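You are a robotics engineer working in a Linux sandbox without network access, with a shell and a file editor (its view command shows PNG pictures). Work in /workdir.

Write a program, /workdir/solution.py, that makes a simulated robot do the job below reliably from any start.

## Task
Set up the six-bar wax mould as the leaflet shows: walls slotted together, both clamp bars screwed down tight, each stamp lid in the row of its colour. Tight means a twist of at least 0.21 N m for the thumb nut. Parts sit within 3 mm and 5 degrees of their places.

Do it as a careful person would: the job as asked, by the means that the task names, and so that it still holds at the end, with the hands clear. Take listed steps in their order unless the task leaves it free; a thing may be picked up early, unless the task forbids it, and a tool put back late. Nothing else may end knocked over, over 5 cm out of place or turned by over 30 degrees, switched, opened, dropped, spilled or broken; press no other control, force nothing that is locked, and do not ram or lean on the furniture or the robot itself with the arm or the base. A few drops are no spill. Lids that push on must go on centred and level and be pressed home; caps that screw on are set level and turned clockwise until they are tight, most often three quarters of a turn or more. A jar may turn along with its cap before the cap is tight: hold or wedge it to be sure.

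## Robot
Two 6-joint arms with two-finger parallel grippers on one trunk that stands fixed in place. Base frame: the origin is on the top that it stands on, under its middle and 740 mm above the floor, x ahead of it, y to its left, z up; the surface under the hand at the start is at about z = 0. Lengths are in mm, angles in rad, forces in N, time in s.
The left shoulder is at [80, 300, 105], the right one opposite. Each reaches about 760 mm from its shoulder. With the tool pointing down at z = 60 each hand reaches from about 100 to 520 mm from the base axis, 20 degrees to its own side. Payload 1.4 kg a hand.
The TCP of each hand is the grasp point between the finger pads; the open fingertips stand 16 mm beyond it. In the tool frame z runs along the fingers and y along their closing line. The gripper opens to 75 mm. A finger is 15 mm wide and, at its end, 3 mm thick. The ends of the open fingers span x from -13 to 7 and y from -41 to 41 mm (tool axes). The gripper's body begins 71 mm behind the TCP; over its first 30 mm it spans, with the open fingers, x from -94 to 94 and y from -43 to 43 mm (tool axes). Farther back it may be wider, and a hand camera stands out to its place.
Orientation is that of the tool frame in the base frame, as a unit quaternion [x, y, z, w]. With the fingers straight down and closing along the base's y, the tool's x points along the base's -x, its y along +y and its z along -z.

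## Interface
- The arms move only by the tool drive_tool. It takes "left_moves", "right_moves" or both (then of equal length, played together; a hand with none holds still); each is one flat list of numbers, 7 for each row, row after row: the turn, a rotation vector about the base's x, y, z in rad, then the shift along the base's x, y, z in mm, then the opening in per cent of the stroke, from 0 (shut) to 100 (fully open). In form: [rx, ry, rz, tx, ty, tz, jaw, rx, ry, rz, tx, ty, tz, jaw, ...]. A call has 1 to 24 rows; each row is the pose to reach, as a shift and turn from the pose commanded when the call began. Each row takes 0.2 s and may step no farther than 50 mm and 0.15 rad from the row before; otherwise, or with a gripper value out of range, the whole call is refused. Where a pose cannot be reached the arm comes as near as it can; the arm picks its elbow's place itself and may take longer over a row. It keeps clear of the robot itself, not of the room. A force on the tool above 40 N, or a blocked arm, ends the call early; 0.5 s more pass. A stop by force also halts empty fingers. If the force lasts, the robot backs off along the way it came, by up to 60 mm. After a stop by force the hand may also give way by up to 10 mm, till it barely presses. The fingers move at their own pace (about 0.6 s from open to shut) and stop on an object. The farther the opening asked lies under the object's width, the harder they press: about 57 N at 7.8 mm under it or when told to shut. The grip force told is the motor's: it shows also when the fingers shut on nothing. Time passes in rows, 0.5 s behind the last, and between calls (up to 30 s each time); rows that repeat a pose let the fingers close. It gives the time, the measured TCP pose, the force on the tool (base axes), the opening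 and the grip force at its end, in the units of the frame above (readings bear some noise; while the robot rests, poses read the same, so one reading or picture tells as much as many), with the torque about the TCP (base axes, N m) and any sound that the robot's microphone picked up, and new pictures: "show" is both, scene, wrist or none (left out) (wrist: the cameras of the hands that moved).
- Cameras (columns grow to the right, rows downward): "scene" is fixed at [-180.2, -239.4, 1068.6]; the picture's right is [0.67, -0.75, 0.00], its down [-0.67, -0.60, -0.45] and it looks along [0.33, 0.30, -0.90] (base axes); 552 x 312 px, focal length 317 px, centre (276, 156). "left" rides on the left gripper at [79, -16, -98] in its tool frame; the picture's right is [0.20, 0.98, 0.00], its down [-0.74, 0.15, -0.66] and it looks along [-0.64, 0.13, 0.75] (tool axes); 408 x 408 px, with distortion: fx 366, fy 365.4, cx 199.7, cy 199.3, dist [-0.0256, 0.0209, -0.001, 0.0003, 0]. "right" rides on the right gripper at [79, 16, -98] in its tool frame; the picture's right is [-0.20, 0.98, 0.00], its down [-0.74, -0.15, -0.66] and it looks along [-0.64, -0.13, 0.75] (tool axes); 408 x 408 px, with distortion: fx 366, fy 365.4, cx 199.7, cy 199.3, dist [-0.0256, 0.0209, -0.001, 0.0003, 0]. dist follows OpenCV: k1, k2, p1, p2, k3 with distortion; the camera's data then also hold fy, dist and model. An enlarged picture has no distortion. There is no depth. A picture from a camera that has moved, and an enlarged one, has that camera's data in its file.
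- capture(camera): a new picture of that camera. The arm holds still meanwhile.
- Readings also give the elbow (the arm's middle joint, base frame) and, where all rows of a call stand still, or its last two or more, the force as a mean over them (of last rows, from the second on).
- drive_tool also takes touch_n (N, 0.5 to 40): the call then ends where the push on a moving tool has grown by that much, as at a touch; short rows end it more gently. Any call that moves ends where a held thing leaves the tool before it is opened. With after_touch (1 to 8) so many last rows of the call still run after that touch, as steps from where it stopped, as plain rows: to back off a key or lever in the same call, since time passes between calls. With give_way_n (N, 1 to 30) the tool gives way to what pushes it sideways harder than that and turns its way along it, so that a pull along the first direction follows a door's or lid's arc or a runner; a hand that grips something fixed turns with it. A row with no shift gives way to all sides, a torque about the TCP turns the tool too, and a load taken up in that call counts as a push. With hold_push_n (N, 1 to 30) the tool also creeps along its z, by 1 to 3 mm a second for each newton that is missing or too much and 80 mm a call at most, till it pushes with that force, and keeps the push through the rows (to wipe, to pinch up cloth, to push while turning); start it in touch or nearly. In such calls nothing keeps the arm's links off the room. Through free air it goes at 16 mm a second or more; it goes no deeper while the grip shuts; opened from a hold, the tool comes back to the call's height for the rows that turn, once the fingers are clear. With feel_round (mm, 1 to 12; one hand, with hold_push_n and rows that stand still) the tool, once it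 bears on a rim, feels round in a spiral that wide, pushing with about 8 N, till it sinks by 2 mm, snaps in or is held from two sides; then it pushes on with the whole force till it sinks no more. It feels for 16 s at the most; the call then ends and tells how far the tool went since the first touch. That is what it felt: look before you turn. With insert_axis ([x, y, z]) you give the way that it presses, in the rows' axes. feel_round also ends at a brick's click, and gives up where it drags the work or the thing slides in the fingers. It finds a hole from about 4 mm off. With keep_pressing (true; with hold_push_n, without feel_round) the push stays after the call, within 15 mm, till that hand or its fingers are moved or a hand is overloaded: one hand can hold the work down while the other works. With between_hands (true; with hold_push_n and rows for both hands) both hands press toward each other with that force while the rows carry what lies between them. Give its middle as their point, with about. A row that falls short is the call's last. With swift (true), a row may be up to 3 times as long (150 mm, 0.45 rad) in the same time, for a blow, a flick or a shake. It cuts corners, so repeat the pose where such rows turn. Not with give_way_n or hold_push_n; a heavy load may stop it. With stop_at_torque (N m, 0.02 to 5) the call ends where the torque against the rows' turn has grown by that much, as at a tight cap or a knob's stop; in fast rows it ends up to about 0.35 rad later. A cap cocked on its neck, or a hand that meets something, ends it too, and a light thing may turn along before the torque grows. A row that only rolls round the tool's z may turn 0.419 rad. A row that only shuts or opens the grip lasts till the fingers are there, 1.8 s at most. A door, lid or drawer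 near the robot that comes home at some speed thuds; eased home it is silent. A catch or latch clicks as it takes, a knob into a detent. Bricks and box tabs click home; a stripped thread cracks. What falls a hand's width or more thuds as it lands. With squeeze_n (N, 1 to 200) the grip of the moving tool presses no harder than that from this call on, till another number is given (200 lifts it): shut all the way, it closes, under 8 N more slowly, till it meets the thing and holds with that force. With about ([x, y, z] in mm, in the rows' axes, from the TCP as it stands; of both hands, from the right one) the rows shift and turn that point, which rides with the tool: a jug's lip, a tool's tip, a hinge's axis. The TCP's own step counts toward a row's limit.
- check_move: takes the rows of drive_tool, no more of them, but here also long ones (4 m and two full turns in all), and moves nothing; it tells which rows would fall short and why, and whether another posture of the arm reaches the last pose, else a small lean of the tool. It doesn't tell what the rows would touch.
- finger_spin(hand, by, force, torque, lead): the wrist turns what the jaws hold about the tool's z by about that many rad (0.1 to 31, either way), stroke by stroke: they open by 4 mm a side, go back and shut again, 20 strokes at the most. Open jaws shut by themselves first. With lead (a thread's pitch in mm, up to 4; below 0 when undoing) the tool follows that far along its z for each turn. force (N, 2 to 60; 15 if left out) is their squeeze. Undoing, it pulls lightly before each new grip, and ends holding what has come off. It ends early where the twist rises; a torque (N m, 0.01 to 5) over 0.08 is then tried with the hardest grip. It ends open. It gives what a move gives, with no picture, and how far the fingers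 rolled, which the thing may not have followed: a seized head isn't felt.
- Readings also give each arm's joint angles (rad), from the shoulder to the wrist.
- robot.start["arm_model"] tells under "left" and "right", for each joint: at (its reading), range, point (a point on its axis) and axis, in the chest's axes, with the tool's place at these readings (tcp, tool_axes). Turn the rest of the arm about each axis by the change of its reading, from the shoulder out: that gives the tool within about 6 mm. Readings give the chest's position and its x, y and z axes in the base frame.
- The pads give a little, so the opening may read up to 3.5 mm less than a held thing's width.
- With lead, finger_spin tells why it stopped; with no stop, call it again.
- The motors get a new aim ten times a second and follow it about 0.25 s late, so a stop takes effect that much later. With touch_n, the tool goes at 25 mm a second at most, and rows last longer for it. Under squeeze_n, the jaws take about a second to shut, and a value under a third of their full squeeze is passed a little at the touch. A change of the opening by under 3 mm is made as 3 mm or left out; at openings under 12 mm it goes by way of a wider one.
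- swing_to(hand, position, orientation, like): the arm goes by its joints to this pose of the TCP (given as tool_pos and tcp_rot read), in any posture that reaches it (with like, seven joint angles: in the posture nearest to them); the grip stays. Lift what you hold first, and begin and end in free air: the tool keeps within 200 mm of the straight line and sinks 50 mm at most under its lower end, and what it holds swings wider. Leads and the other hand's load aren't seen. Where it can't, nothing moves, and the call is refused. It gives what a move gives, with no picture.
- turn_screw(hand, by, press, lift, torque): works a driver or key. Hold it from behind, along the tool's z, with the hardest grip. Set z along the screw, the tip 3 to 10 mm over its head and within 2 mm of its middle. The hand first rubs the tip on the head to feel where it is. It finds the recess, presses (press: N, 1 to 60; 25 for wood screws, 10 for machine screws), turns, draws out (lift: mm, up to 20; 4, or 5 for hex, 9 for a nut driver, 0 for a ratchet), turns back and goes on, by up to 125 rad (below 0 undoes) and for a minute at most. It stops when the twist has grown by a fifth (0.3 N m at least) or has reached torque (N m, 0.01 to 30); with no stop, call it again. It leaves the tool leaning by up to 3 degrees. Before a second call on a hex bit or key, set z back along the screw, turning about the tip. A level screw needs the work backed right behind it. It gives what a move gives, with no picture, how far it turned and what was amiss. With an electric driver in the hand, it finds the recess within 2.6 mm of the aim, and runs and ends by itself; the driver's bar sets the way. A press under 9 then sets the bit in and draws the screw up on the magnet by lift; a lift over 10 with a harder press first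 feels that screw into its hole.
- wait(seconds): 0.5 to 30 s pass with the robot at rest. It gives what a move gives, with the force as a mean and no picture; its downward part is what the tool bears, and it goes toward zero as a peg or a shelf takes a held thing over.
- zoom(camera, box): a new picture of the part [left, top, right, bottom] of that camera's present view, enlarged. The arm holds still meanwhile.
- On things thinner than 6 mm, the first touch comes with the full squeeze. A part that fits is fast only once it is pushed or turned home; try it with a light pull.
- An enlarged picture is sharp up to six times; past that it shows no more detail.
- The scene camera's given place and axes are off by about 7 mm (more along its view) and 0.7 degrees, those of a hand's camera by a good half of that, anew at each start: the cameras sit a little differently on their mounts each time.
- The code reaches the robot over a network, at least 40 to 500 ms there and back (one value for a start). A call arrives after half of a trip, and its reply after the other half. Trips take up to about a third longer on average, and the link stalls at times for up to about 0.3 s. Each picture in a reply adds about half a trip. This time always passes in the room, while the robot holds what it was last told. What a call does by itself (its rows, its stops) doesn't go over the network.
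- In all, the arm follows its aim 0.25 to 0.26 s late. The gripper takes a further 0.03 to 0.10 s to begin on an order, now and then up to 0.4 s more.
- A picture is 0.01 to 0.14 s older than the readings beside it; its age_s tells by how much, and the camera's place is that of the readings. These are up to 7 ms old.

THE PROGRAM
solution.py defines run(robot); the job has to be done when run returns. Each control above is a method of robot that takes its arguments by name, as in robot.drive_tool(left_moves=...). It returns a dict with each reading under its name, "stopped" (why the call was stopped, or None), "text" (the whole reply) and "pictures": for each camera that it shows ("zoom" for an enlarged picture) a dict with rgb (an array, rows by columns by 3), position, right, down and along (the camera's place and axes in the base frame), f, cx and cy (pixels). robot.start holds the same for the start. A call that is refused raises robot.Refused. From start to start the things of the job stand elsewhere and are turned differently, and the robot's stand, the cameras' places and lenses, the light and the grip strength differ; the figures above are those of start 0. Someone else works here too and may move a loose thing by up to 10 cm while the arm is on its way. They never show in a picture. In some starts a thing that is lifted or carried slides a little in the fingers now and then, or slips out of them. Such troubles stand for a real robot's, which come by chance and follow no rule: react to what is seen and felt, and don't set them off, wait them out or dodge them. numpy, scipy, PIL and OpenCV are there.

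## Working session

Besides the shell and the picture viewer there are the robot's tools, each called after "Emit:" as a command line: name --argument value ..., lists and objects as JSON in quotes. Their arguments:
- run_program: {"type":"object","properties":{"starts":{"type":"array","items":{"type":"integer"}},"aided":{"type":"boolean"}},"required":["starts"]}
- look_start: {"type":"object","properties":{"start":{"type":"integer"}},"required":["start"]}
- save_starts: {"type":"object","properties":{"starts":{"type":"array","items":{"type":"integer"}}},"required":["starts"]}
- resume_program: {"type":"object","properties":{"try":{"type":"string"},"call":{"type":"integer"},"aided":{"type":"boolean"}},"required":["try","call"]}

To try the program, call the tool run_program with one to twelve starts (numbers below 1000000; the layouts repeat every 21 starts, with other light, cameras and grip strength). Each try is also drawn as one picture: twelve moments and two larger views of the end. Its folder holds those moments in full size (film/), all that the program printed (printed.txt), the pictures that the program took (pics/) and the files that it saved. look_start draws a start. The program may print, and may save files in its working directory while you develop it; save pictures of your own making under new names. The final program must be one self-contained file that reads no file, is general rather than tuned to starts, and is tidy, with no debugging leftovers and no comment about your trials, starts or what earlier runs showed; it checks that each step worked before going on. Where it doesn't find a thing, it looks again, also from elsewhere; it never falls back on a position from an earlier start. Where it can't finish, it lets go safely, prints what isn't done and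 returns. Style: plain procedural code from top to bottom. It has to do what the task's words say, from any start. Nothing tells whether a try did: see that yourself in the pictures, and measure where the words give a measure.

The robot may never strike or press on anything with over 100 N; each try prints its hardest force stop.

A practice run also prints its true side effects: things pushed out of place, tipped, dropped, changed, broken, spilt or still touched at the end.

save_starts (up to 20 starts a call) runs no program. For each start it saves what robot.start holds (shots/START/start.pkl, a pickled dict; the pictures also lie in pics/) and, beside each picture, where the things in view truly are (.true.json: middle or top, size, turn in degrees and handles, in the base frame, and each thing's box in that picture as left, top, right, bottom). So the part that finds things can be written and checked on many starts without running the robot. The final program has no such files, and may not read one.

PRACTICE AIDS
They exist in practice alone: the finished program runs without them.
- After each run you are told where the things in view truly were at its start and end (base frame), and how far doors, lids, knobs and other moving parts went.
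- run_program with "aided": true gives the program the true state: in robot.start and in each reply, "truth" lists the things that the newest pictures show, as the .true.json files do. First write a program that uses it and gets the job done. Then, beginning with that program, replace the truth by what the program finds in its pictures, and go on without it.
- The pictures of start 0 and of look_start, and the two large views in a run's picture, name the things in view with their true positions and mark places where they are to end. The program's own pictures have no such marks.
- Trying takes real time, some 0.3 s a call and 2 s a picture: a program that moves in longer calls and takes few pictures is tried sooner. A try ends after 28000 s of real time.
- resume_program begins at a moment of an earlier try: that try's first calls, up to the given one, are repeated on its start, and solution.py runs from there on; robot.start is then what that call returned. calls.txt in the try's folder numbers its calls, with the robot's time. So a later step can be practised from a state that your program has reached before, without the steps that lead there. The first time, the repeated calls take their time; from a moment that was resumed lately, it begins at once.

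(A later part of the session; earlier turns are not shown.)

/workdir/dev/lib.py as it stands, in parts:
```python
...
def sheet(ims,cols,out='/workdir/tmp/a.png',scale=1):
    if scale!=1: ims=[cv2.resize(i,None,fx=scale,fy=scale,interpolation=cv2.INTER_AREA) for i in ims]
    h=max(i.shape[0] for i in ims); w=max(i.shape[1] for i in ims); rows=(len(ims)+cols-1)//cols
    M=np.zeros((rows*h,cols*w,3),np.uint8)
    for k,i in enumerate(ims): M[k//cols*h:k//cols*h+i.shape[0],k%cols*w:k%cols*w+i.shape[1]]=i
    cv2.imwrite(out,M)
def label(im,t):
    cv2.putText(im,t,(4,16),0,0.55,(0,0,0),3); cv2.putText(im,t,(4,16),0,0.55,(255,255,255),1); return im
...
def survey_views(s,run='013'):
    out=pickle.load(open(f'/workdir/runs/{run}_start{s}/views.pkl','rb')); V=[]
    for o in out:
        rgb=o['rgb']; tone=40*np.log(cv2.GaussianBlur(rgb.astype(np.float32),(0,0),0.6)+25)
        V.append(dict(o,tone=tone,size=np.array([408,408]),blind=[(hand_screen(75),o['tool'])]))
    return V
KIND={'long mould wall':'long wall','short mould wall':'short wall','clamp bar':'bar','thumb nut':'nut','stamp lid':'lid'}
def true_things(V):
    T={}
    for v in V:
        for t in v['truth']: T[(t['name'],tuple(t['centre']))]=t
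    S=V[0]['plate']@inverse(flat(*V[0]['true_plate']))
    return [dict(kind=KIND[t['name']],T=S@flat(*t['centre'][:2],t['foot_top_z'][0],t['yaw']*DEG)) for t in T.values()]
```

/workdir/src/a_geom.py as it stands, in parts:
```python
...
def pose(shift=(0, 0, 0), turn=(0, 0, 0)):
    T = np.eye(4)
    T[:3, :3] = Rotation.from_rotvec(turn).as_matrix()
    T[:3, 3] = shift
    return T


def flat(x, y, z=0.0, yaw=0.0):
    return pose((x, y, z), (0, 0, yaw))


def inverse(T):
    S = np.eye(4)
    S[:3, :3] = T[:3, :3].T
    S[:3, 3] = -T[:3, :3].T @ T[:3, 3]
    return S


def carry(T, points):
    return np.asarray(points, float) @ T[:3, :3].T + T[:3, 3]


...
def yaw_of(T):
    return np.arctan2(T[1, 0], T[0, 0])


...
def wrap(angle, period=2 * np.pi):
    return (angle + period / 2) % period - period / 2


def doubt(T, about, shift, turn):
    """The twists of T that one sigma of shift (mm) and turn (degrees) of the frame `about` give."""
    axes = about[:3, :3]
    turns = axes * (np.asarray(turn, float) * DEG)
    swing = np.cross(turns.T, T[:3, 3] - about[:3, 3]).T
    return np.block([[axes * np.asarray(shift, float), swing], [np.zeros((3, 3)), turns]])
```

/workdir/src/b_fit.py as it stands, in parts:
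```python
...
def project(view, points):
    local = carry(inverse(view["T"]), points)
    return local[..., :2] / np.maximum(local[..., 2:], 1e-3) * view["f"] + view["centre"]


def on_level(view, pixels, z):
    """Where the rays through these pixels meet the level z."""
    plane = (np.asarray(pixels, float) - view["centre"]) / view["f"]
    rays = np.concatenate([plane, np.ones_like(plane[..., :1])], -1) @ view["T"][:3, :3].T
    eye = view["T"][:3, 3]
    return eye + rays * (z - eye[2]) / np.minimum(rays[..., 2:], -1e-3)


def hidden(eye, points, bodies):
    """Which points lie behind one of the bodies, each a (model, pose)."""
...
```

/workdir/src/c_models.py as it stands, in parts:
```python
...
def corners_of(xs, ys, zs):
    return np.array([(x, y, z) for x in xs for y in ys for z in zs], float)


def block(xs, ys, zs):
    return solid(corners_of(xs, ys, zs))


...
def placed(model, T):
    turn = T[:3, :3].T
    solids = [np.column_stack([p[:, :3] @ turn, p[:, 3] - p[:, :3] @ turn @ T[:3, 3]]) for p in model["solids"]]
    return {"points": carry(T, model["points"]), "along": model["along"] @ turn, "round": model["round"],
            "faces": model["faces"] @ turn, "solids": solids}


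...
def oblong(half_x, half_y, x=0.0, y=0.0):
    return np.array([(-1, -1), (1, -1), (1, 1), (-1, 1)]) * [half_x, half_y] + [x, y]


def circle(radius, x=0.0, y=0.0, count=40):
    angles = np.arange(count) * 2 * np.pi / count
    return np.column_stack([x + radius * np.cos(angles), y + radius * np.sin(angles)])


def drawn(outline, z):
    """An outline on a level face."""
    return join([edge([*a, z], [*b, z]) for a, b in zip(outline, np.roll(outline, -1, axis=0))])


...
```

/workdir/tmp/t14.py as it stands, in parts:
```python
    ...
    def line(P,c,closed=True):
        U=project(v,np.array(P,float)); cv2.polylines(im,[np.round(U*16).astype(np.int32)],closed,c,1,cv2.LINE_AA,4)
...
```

View /workdir/tmp/a.png

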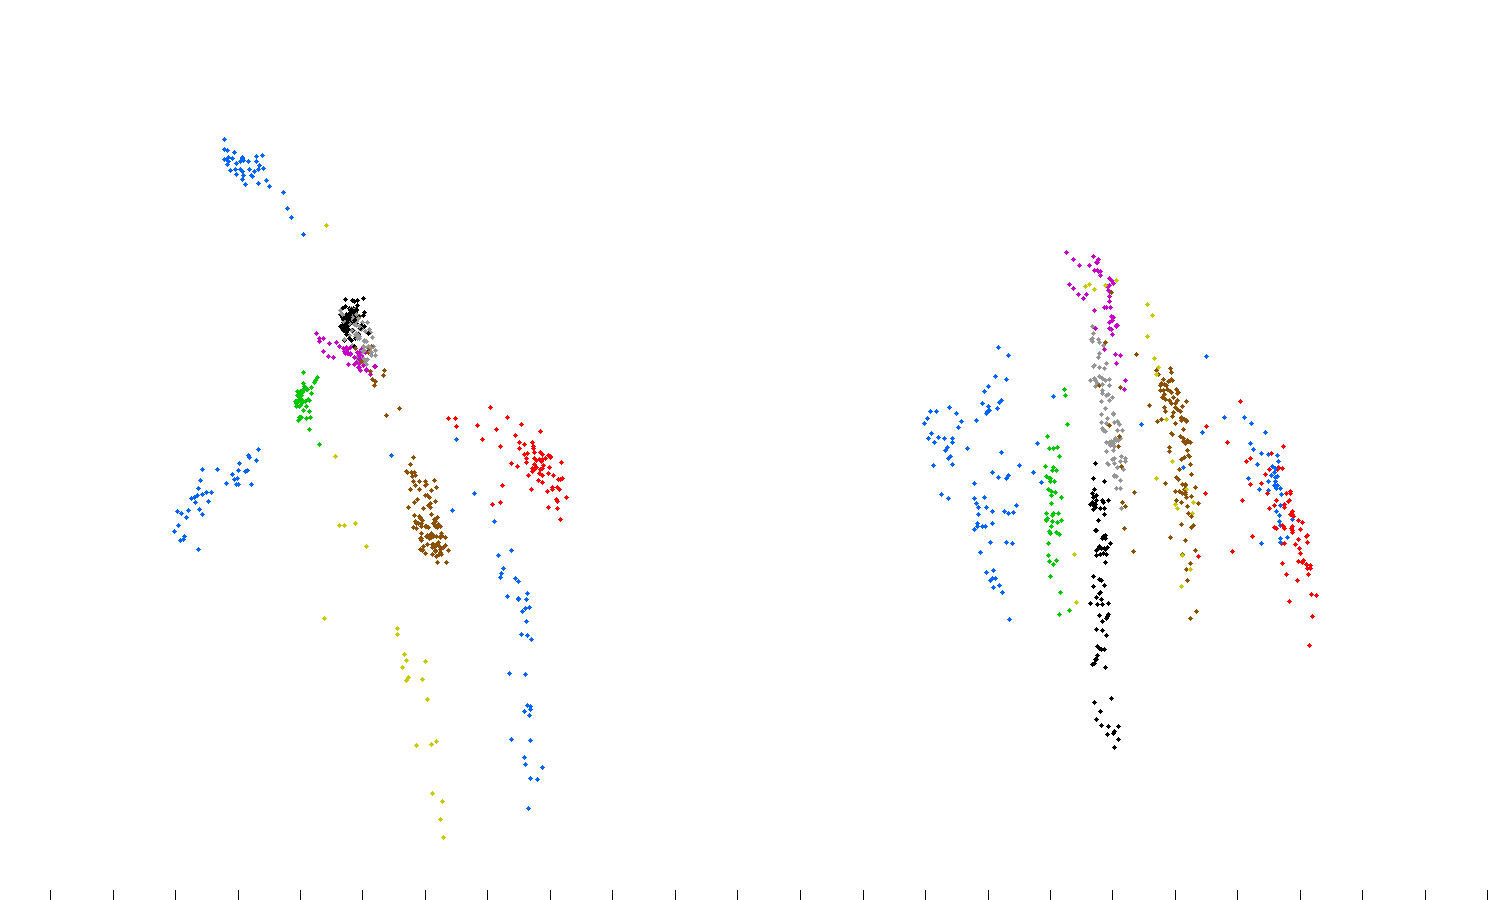

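```bash
cd /workdir; cat > src/h_spot.py <<'E'


# ---------------------------------------------------------------- finding things by colour and outline

TABLE_HUE = np.array([-0.08, -0.29])
HUES = [("table", *TABLE_HUE), ("grey", 0.12, -0.09), ("blue", -0.3, 0.39), ("blue", -0.08, 0.2), ("green", -0.43, -0.54),
        ("green", -0.29, -0.43), ("wood", 0.42, -0.58), ("red", 0.87, -0.49), ("red", 0.62, -0.35), ("orange", 0.78, -0.8),
        ("orange", 0.8, -1.2), ("brass", 0.36, -1.0), ("brass", 0.12, -0.65)]
NAMES = np.array([name for name, _, _ in HUES] + ["dark", "light"])
LOOKS = {"plate": [("dark", "light")], "leaflet": [("light",)], "long wall": [("light",)], "short wall": [("red", "orange")],
         "bar": [("dark",)], "nut": [("brass", "wood", "light", "orange")], "lid": [("blue",), ("green",), ("orange", "red")]}
STOCK = {"long wall": 3, "short wall": 4, "bar": 2, "nut": 2, "lid": 6}
SKIRT = block((-200, 200), (-60, 60), (-5, 6.5))


def colours_of(view):
    """The index in NAMES of each pixel's colour, with the table's green as the measure of the light."""
    if "colours" not in view:
        level = np.log(cv2.GaussianBlur(view["rgb"].astype(np.float32), (0, 0), 1.0) + 3)
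        hue = level[..., ::2] - level[..., 1:2]
        table = (np.linalg.norm(hue - TABLE_HUE, axis=2) < 0.12) & (level[..., 1] > 3.4)
        bright = np.log(90)
        if table.mean() > 0.03:
            hue, bright = hue + TABLE_HUE - np.median(hue[table], axis=0), np.median(level[table][:, 1])
        index = np.argmin([(hue[..., 0] - red) ** 2 + (hue[..., 1] - blue) ** 2 for _, red, blue in HUES], axis=0)
        view["colours"] = np.where(NAMES[index] == "grey", len(HUES) + (level[..., 1] > bright + 0.3), index)
    return view["colours"]


def frame_points(half_x, half_y, z):
    """Points round an oblong, with nearly as many at its ends as along its sides."""
    sides = corners_of(np.linspace(-half_x, half_x, 14), (-half_y, half_y), (z,))
    return np.vstack([sides, corners_of((-half_x, half_x), np.linspace(-half_y, half_y, 8)[1:-1], (z,))])


def pattern(half_x, half_y, z, margin):
    """Points just inside a part's top face, and points just outside it."""
    return frame_points(half_x - margin, max(half_y - margin, 1), z), frame_points(half_x + margin, half_y + margin, z)


LEANING = pose(turn=(0, 30 * DEG, 0))
CARD = LEANING @ pose((0, 0, 151.5), (0, -np.pi / 2, 0))
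MODELS["leaflet"] = placed(drawn(oblong(151.5, 206), 0), CARD)
PATTERNS = {"plate": pattern(109.5, 164.7, 16, 9), "long wall": pattern(151, 4, 34, 5), "short wall": pattern(89, 4, 25, 5),
            "bar": pattern(147, 10, 12, 5), "lid": pattern(43.5, 30, 10, 4),
            "nut": [np.pad(circle(radius, count=20), ((0, 0), (0, 1)), constant_values=15) for radius in (10, 20)],
            "leaflet": [carry(CARD, points) for points in pattern(151.5, 206, 0, 8)]}


def paint(field, view, corners):
    """Blanks the picture of a convex body."""
    if (carry(inverse(view["T"]), corners)[:, 2] > 10).all():
        pixels = np.clip(project(view, corners), -3000, 3000).astype(np.int32)
        cv2.fillConvexPoly(field, cv2.convexHull(pixels), 0)


def field_of(view, colours, known=()):
    """1 where the view shows these colours, -1 where others, 0 where the hand or a known thing is."""
    field = np.where(np.isin(NAMES, colours)[colours_of(view)], 1, -1).astype(np.float32)
    if "open" not in view:
        grid = np.stack(np.meshgrid(*(np.arange(1.5, size, 4) for size in view["size"])), -1)
        rays = np.concatenate([(grid - view["centre"]) / view["f"], np.ones_like(grid[..., :1])], -1)
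        shut = hidden(view["T"][:3, 3], carry(view["T"], 400 * rays.reshape(-1, 3)), view["blind"]).reshape(grid.shape[:2])
        shut = cv2.resize(shut.astype(np.uint8), tuple(view["size"]), interpolation=cv2.INTER_NEAREST)
        view["open"] = 1 - cv2.dilate(shut, np.ones((5, 5)))
    for thing in known:
        for size in BOXES[thing["kind"]]:
            paint(field, view, carry(thing["T"], corners_of(*(np.add(side, (-2, 2)) for side in size))))
    return field * view["open"]


def match(view, field, points, places):
    """For each place (x, y, z, yaw): the mean of the field inside the pattern less that outside, halved."""
    score = 0
    cos, sin = np.cos(places[:, 3:]), np.sin(places[:, 3:])
    for sign, (x, y, z) in zip((0.5, -0.5), (part.T for part in points)):
        world = np.stack([cos * x - sin * y, sin * x + cos * y, z + 0 * cos], -1) + places[:, None, :3]
        pixels = np.clip(project(view, world), -10, 5000).astype(np.float32)
        score = score + sign * cv2.remap(field, pixels, None, cv2.INTER_LINEAR).mean(1)
    return score


def climb(score_of, places, stride):
    """Improves the best of these places by ever smaller random steps. Returns one place and its score."""
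    random = np.random.default_rng(1)
    for shrink in (1, 0.7, 0.5, 0.3, 0.2, 0.1):
        best = places[np.argsort(-score_of(places))[:40]]
        steps = random.standard_normal((600, 4)) * random.uniform(0, shrink, (600, 4)) * stride
        steps[:, :2] = (steps[:, :1] + 1j * steps[:, 1:2]).__mul__(np.exp(1j * np.repeat(best[:, 3:], 15, axis=0))).view(float)
        places = np.vstack([best, np.repeat(best, 15, axis=0) + steps])
    score = score_of(places)
    return places[np.argmax(score)], score.max()


def candidates(view, kind, colours, known, points=None, level=0.0, least=0.3):
    """Places where the colours of the view suit this kind of part, best first."""
    random, points = np.random.default_rng(0), points or PATTERNS[kind]
    field, size = field_of(view, colours, known), np.abs(points[0]).max(0)
    for _ in range(6):
        seeds = np.argwhere(cv2.erode(field, np.ones((3, 3))) > 0)[:, ::-1]
        if len(seeds) < 30:
            return
        spots = on_level(view, seeds[random.integers(len(seeds), size=5000)], size[2] + level)
        yaws = random.uniform(-1, 1, 5000) * (0.2 if kind == "plate" else np.pi / 2)
        inside = (random.uniform(-1, 1, (5000, 2)) * size[:2]).view(complex)[:, 0] * np.exp(1j * yaws)
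        places = np.column_stack([spots[:, 0] + inside.real, spots[:, 1] + inside.imag, np.full(5000, level), yaws])
        place, score = climb(lambda tried: match(view, field, points, tried), places,
                             [size[0] / 2, size[1] / 3 + 3, 0, 8 / size[0]])
        if score < least:
            return
        T = flat(*place)
        yield T, score
        paint(field, view, carry(T, np.vstack([points[1], points[1] * [1, 1, 0]])))


def fit_part(views, kind, guess, shift=4.0, turn=3.0, others=()):
    """Fits a part that stands on the table or in the rack."""
    skirt = [(SKIRT, guess)] if "wall" in kind else []
    found = fit(views, MODELS[kind], guess, doubt(guess, guess, [shift, shift, 2.5], [0.4, 0.4, turn]), skirt + list(others))
    found["loose"] = np.sqrt(np.linalg.eigvalsh(found["cov"][:2, :2]).max())
    return found
E
cat > tmp/t20.py <<'E'
import sys,time; sys.path.insert(0,'dev')
from lib import *
rows=[]
for s in map(int,sys.argv[1:]):
    V=survey_views(s); TT=true_things(V); t0=time.time(); best={}
    known=[dict(kind='plate',T=V[0]['plate'])]
    for vi,v in enumerate(V):
        for kind in STOCK:
            for cols in LOOKS[kind]:
                for G,sc in candidates(v,kind,cols,known,level=4.0*(kind=='long wall')+2.*(kind=='short wall'),least=.35):
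                    f=fit_part([v],kind,G); T=f['T']
                    sc2=match(v,field_of(v,cols),PATTERNS[kind],np.array([[*T[:3,3],yaw_of(T)]]))[0]
                    ds=[np.linalg.norm(t['T'][:2,3]-T[:2,3]) if t['kind']==kind else 999 for t in TT]; k=int(np.argmin(ds))
                    dy=wrap(yaw_of(T)-yaw_of(TT[k]['T']),np.pi)/DEG*(kind!='nut')
                    rows.append((s,vi,kind,sc,sc2,f['met'],f['count'],f['loose'],ds[k],dy,T[2,3]-TT[k]['T'][2,3],k,T))
    print(s,'%.0f s'%(time.time()-t0))
pickle.dump(rows,open('tmp/det%s.pkl'%sys.argv[1],'wb'))
E
(python3 tmp/t20.py 0 2 3 5 8 &  python3 tmp/t20.py 13 17 18 20 30; wait); cat > tmp/t21.py <<'E'
import sys,time; sys.path.insert(0,'dev')
from lib import *
R=pickle.load(open('tmp/det0.pkl','rb'))+pickle.load(open('tmp/det13.pkl','rb'))
ims=[]
for kind in STOCK:
    im=np.full((330,330,3),255,np.uint8)
    for k in range(11): cv2.line(im,(30*k,0),(30*k,330),(225,)*3); cv2.line(im,(0,315-30*k),(330,315-30*k),(225,)*3)
    for r in R:
        if r[2]==kind: cv2.circle(im,(int(300*r[4]),int(315-300*r[5])),2,(0,160,0) if r[8]<6 and abs(r[9])<3 else (0,160,255) if r[8]<25 else (0,0,255),-1)
    ims.append(label(im,kind))
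    G=np.array([r[8:11] for r in R if r[2]==kind and r[8]<6 and r[4]>.5]); print(kind,len(G),G.mean(0),G.std(0))
sheet(ims,5)
E
python3 tmp/t21.py
```

```text
13 18 s
17 17 s
18 12 s
20 15 s
30 16 s
0 16 s
2 17 s
3 15 s
5 15 s
8 17 s
long wall 19 [1.52 0.08 0.52] [0.51 0.09 1.18]
short wall 49 [ 2.42 -0.04 -0.36] [1.08 0.25 1.85]
bar 48 [ 2.16 -0.21 -0.57] [1.01 0.27 1.39]
nut 23 [ 2.65  0.   -1.37] [1.16 0.   1.19]
lid 121 [ 2.86  0.04 -0.36] [1.19 0.39 1.72]
```

View /workdir/tmp/a.png

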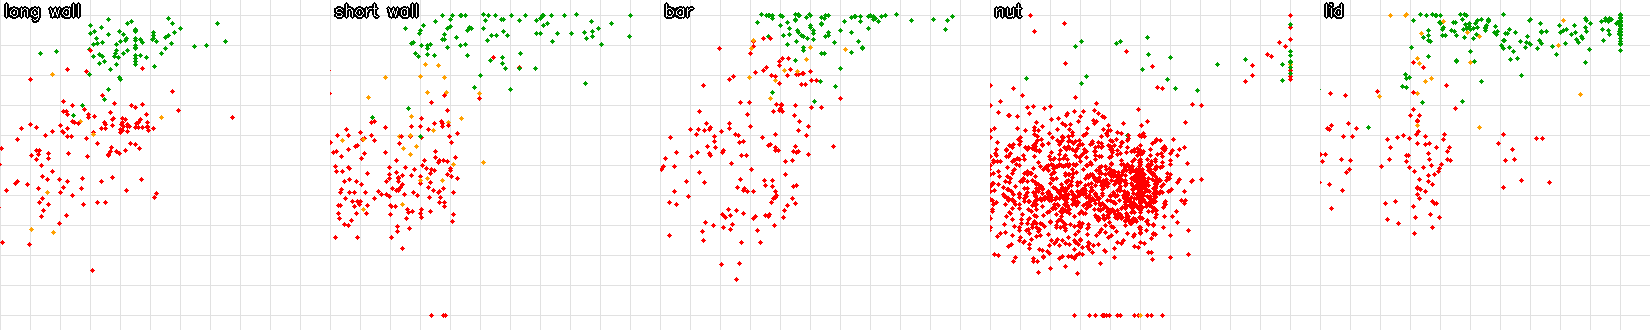

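```bash
cd /workdir; wc -l src/*.py dev/*.py; cat src/a_geom.py src/b_fit.py
```

```text
   84 src/a_geom.py
  177 src/b_fit.py
  140 src/c_models.py
   67 src/d_kin.py
  108 src/e_room.py
  162 src/f_move.py
   86 src/g_sight.py
  121 src/h_spot.py
   54 dev/base.py
   72 dev/lib.py
   15 dev/rec.py
 1086 total
"""Sets up the six-bar wax mould: walls, clamp bars, thumb nuts, stamp lids.

Every part is found by fitting a model of its edges to the pictures. A held part and the mould
are fitted in the same picture of the hand's camera, and the hand is moved by their difference.
Lengths are in mm; a pose is a 4 x 4 matrix in the base frame.
"""
from functools import cache
from itertools import product

import cv2
import numpy as np
from scipy.ndimage import gaussian_filter1d
from scipy.optimize import least_squares
from scipy.spatial import ConvexHull
from scipy.spatial.transform import Rotation

DEG = np.pi / 180
UP = np.array([0.0, 0.0, 1.0])


# ---------------------------------------------------------------- poses

def pose(shift=(0, 0, 0), turn=(0, 0, 0)):
    T = np.eye(4)
    T[:3, :3] = Rotation.from_rotvec(turn).as_matrix()
    T[:3, 3] = shift
    return T


def flat(x, y, z=0.0, yaw=0.0):
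    return pose((x, y, z), (0, 0, yaw))


def inverse(T):
    S = np.eye(4)
    S[:3, :3] = T[:3, :3].T
    S[:3, 3] = -T[:3, :3].T @ T[:3, 3]
    return S


def carry(T, points):
    return np.asarray(points, float) @ T[:3, :3].T + T[:3, 3]


def nudge(T, twist):
    """Shifts T and turns it about its own origin, both in base axes."""
    S = pose(T[:3, 3] + twist[:3], twist[3:])
    S[:3, :3] = S[:3, :3] @ T[:3, :3]
    return S


def gap(A, B):
    """The twist that takes A to B."""
    turn = Rotation.from_matrix(B[:3, :3] @ A[:3, :3].T).as_rotvec()
    return np.concatenate([B[:3, 3] - A[:3, 3], turn])


def raised(T, height):
    return pose((0, 0, height)) @ T


def yaw_of(T):
    return np.arctan2(T[1, 0], T[0, 0])


def levelled(T, z):
    return flat(T[0, 3], T[1, 3], z, yaw_of(T))


def lean_of(T):
    return np.arccos(np.clip(T[2, 2], -1, 1))


def wrap(angle, period=2 * np.pi):
    return (angle + period / 2) % period - period / 2


def doubt(T, about, shift, turn):
    """The twists of T that one sigma of shift (mm) and turn (degrees) of the frame `about` give."""
    axes = about[:3, :3]
    turns = axes * (np.asarray(turn, float) * DEG)
    swing = np.cross(turns.T, T[:3, 3] - about[:3, 3]).T
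    return np.block([[axes * np.asarray(shift, float), swing], [np.zeros((3, 3)), turns]])


# ---------------------------------------------------------------- fitting a model to pictures

def make_view(picture, camera):
    """A picture without distortion, with the pose of its camera."""
    rgb = np.ascontiguousarray(picture["rgb"], dtype=np.uint8)
    f, centre = picture["f"], np.array([picture["cx"], picture["cy"]]) - 0.5
    if picture.get("dist") is not None:
        lens = np.array([[f, 0, centre[0]], [0, picture.get("fy", f), centre[1]], [0, 0, 1]])
        ideal = np.array([[f, 0, centre[0]], [0, f, centre[1]], [0, 0, 1]])
        maps = cv2.initUndistortRectifyMap(lens, np.asarray(picture["dist"], float), None, ideal,
                                           rgb.shape[1::-1], cv2.CV_32FC1)
        rgb = cv2.remap(rgb, *maps, cv2.INTER_CUBIC, borderMode=cv2.BORDER_REPLICATE)
    tone = 40 * np.log(cv2.GaussianBlur(rgb.astype(np.float32), (0, 0), 0.6) + 25)
    return {"rgb": rgb, "tone": tone, "f": f, "centre": centre, "T": camera,
            "size": np.array(rgb.shape[1::-1]), "blind": []}


def given_pose(picture):
    T = np.eye(4)
    axes = np.column_stack([picture["right"], picture["down"], picture["along"]])
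    T[:3, :3] = Rotation.from_matrix(axes).as_matrix()
    T[:3, 3] = picture["position"]
    return T


def project(view, points):
    local = carry(inverse(view["T"]), points)
    return local[..., :2] / np.maximum(local[..., 2:], 1e-3) * view["f"] + view["centre"]


def on_level(view, pixels, z):
    """Where the rays through these pixels meet the level z."""
    plane = (np.asarray(pixels, float) - view["centre"]) / view["f"]
    rays = np.concatenate([plane, np.ones_like(plane[..., :1])], -1) @ view["T"][:3, :3].T
    eye = view["T"][:3, 3]
    return eye + rays * (z - eye[2]) / np.minimum(rays[..., 2:], -1e-3)


def hidden(eye, points, bodies):
    """Which points lie behind one of the bodies, each a (model, pose)."""
    behind = np.zeros(len(points), bool)
    for model, T in bodies:
        back = inverse(T)
        start = carry(back, eye)
        rays = carry(back, points) - start
        for planes in model["solids"]:
            depth = -(planes[:, :3] @ start + planes[:, 3])
            rate = rays @ planes[:, :3].T
            cut = depth / np.where(np.abs(rate) < 1e-9, 1e-9, rate)
            enters = np.where(rate < -1e-9, cut, 0).max(1, initial=0)
            leaves = np.where(rate > -1e-9, cut, 1).min(1, initial=1)
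            behind |= enters < leaves
    return behind


def in_sight(view, points, bodies, border=3):
    pixels = project(view, points)
    seen = ((pixels > border) & (pixels < view["size"] - 1 - border)).all(1)
    seen &= carry(inverse(view["T"]), points)[:, 2] > 20
    seen[seen] = ~hidden(view["T"][:3, 3], points[seen], bodies + view["blind"])
    return seen


def edge_points(view, model, T, others, spacing):
    """Points on the edges that the view shows, about `spacing` pixels apart."""
    points, along = carry(T, model["points"]), model["along"] @ T[:3, :3].T
    sight = carry(inverse(T), view["T"][:3, 3]) - model["points"]
    facing = np.einsum("nij,nj->ni", model["faces"], sight) > 0
    shown = np.where(model["round"], facing[:, 0] != facing[:, 1], facing.any(1))
    stride = project(view, points + along) - project(view, points)
    length = np.linalg.norm(stride, axis=1) + 1e-9
    count = np.floor(np.cumsum(np.minimum(length / spacing, 1) * shown) + 1e-6)
    index = np.flatnonzero(np.diff(count, prepend=0) > 0)
    index = index[in_sight(view, points[index], [(model, T)] + others)]
    return index, points[index], stride[index] / length[index, None]


def edge_search(view, model, T, others, reach, spacing):
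    """For each edge point: the picture's edges across it, and how a twist of T moves it."""
    index, points, along = edge_points(view, model, T, others, spacing)
    steps = np.arange(-reach - 2, reach + 3, dtype=float)
    if not len(index):
        return np.zeros((0, 6)), np.zeros((0, len(steps) - 4)), np.zeros((0, len(steps) - 4)), index
    across = np.column_stack([-along[:, 1], along[:, 0]])
    lines = project(view, points)[:, None] + across[:, None] * steps[:, None]
    tone = 0
    for side in (-2, -1, 0, 1, 2):
        grid = (lines + side * along[:, None]).astype(np.float32)
        tone = tone + cv2.remap(view["tone"], grid, None, cv2.INTER_LINEAR, borderMode=cv2.BORDER_REPLICATE) / 5
    slope = np.linalg.norm(tone[:, 2:] - tone[:, :-2], axis=2) / 2
    before, here, after = slope[:, :-2], slope[:, 1:-1], slope[:, 2:]
    floor = 2 * np.quantile(slope, 0.3) + 0.15
    strength = np.maximum(here - floor, 0) * ((here >= before) & (here > after))
    strength = strength / (strength + floor + 0.8)
    place = steps[2:-2] + np.clip(0.5 * (after - before) / np.maximum(2 * here - before - after, 1e-6), -0.5, 0.5)
    local = carry(inverse(view["T"]), points)
    lean = -(across * local[:, :2]).sum(1) / local[:, 2]
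    pull = np.column_stack([across, lean]) * view["f"] / local[:, 2:] @ view["T"][:3, :3].T
    return np.hstack([pull, np.cross(points - T[:3, 3], pull)]), place, strength, index


def say_of(moves):
    """Weights that give the few edges across a long part a say beside the many along it."""
    leverage = np.einsum("ni,ni->n", moves @ np.linalg.inv(moves.T @ moves + 30 * np.eye(6)), moves) ** 0.6
    return leverage / leverage.sum()


def agreement(moves, strength, steps, blur):
    """For each of the steps, how well the moved edges meet the picture's."""
    reach = strength.shape[1] // 2
    field = np.pad(np.minimum(gaussian_filter1d(strength, blur, axis=1) * blur * 2.5, 0.8), ((0, 0), (1, 1)))
    at = np.clip(np.rint(steps @ moves.T) + reach + 1, 0, 2 * reach + 2).astype(int)
    return field[np.arange(len(moves)), at] @ say_of(moves)


def best_guess(moves, strength, start):
    """Searches all that the doubt allows for the pose whose edges meet most of the picture's."""
    random = np.random.default_rng(0)
    pool = np.vstack([start, 1.3 * random.standard_normal((1500, 6))])
    scatter = np.sqrt((moves ** 2).sum(1).mean())
    stiffness, ways = np.linalg.eigh(moves.T @ moves / len(moves))
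    for blur in np.geomspace(max(scatter / 3, 1.5), 1.0, 6):
        score = agreement(moves, strength, pool - start, blur) - 0.004 * (pool ** 2).sum(1)
        best = pool[np.argsort(-score)[:30]]
        stride = np.minimum(0.6 * blur / np.sqrt(np.maximum(stiffness, 1e-9)), 0.5)
        jumps = (random.standard_normal((600, 6)) * random.uniform(0.2, 1, (600, 1)) * stride) @ ways.T
        pool = np.vstack([best, np.repeat(best, 20, axis=0) + jumps])
    return best[0]


def best_slide(moves, strength, start, ways):
    """Searches along each of the ways, in which a long part slides without its long edges moving."""
    steps = np.vstack([np.outer(np.linspace(-5, 5, 301), way / np.linalg.norm(way)) for way in ways.T])
    score = agreement(moves, strength, steps, 1.0) - 0.002 * ((start + steps) ** 2).sum(1)
    return start + steps[np.argmax(score)]


def polish(moves, place, strength, start, widths):
    """Least squares on the nearest edges. Returns the result, its information and each point's weight."""
    z = start
    for width in np.repeat(widths, 3):
        miss = place - (moves @ (z - start))[:, None]
        share = strength * np.exp(-0.5 * (miss / width) ** 2)
        share /= share.sum(1, keepdims=True) + 0.08
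        weight = share.sum(1)
        sure = np.eye(6) + 0.7 * (moves.T * weight) @ moves
        z = z + np.linalg.solve(sure, 0.7 * moves.T @ (share * miss).sum(1) - z)
    return z, sure, weight


def fit(views, model, guess, doubts, others=()):
    """The model's pose in views of one camera. Returns it, with the share of edges met and its scatter."""
    spread, ways = np.linalg.eigh(doubts @ doubts.T + 1e-12 * np.eye(6))
    basis, z = ways * np.sqrt(np.abs(spread)), np.zeros(6)
    moves = edge_search(views[0], model, guess, list(others), 1, 10)[0] @ basis
    wide = int(np.clip(3 * np.quantile(np.linalg.norm(moves, axis=1), 0.8), 6, 70)) if len(moves) else 6
    stages = (("search", wide), ("search", max(wide // 3, 6)), ("rough", 6), ("slide", wide), ("rough", 6),
              ("near", 6), ("fine", 6))
    for stage, reach in stages:
        T = nudge(guess, basis @ z)
        used = views if stage in ("near", "fine") else views[:1]
        found = [edge_search(view, model, T, list(others), reach, 7 if stage == "search" else 5) for view in used]
        moves, place, strength = (np.vstack([part[k] for part in found]) for k in range(3))
        moves = moves @ basis
        if len(moves) < 8:
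            return {"T": guess, "met": 0.0, "count": 0, "cov": basis @ basis.T, "off": 0.0}
        if stage == "search":
            z = best_guess(moves, strength, z)
        elif stage == "slide":
            z = best_slide(moves, strength, z, np.linalg.solve(basis, np.vstack([T[:3, :2], np.zeros((3, 2))])))
        else:
            widths = {"rough": (2, 1.5, 1.2), "near": (2.5, 1.8, 1.3, 1), "fine": (1, 0.8, 0.8)}[stage]
            z, sure, weight = polish(moves, place, strength, z, widths)
    return {"T": nudge(guess, basis @ z), "met": float((weight > 0.5) @ say_of(moves)), "count": len(moves),
            "cov": basis @ np.linalg.inv(sure) @ basis.T, "off": float(np.linalg.norm(z))}
```

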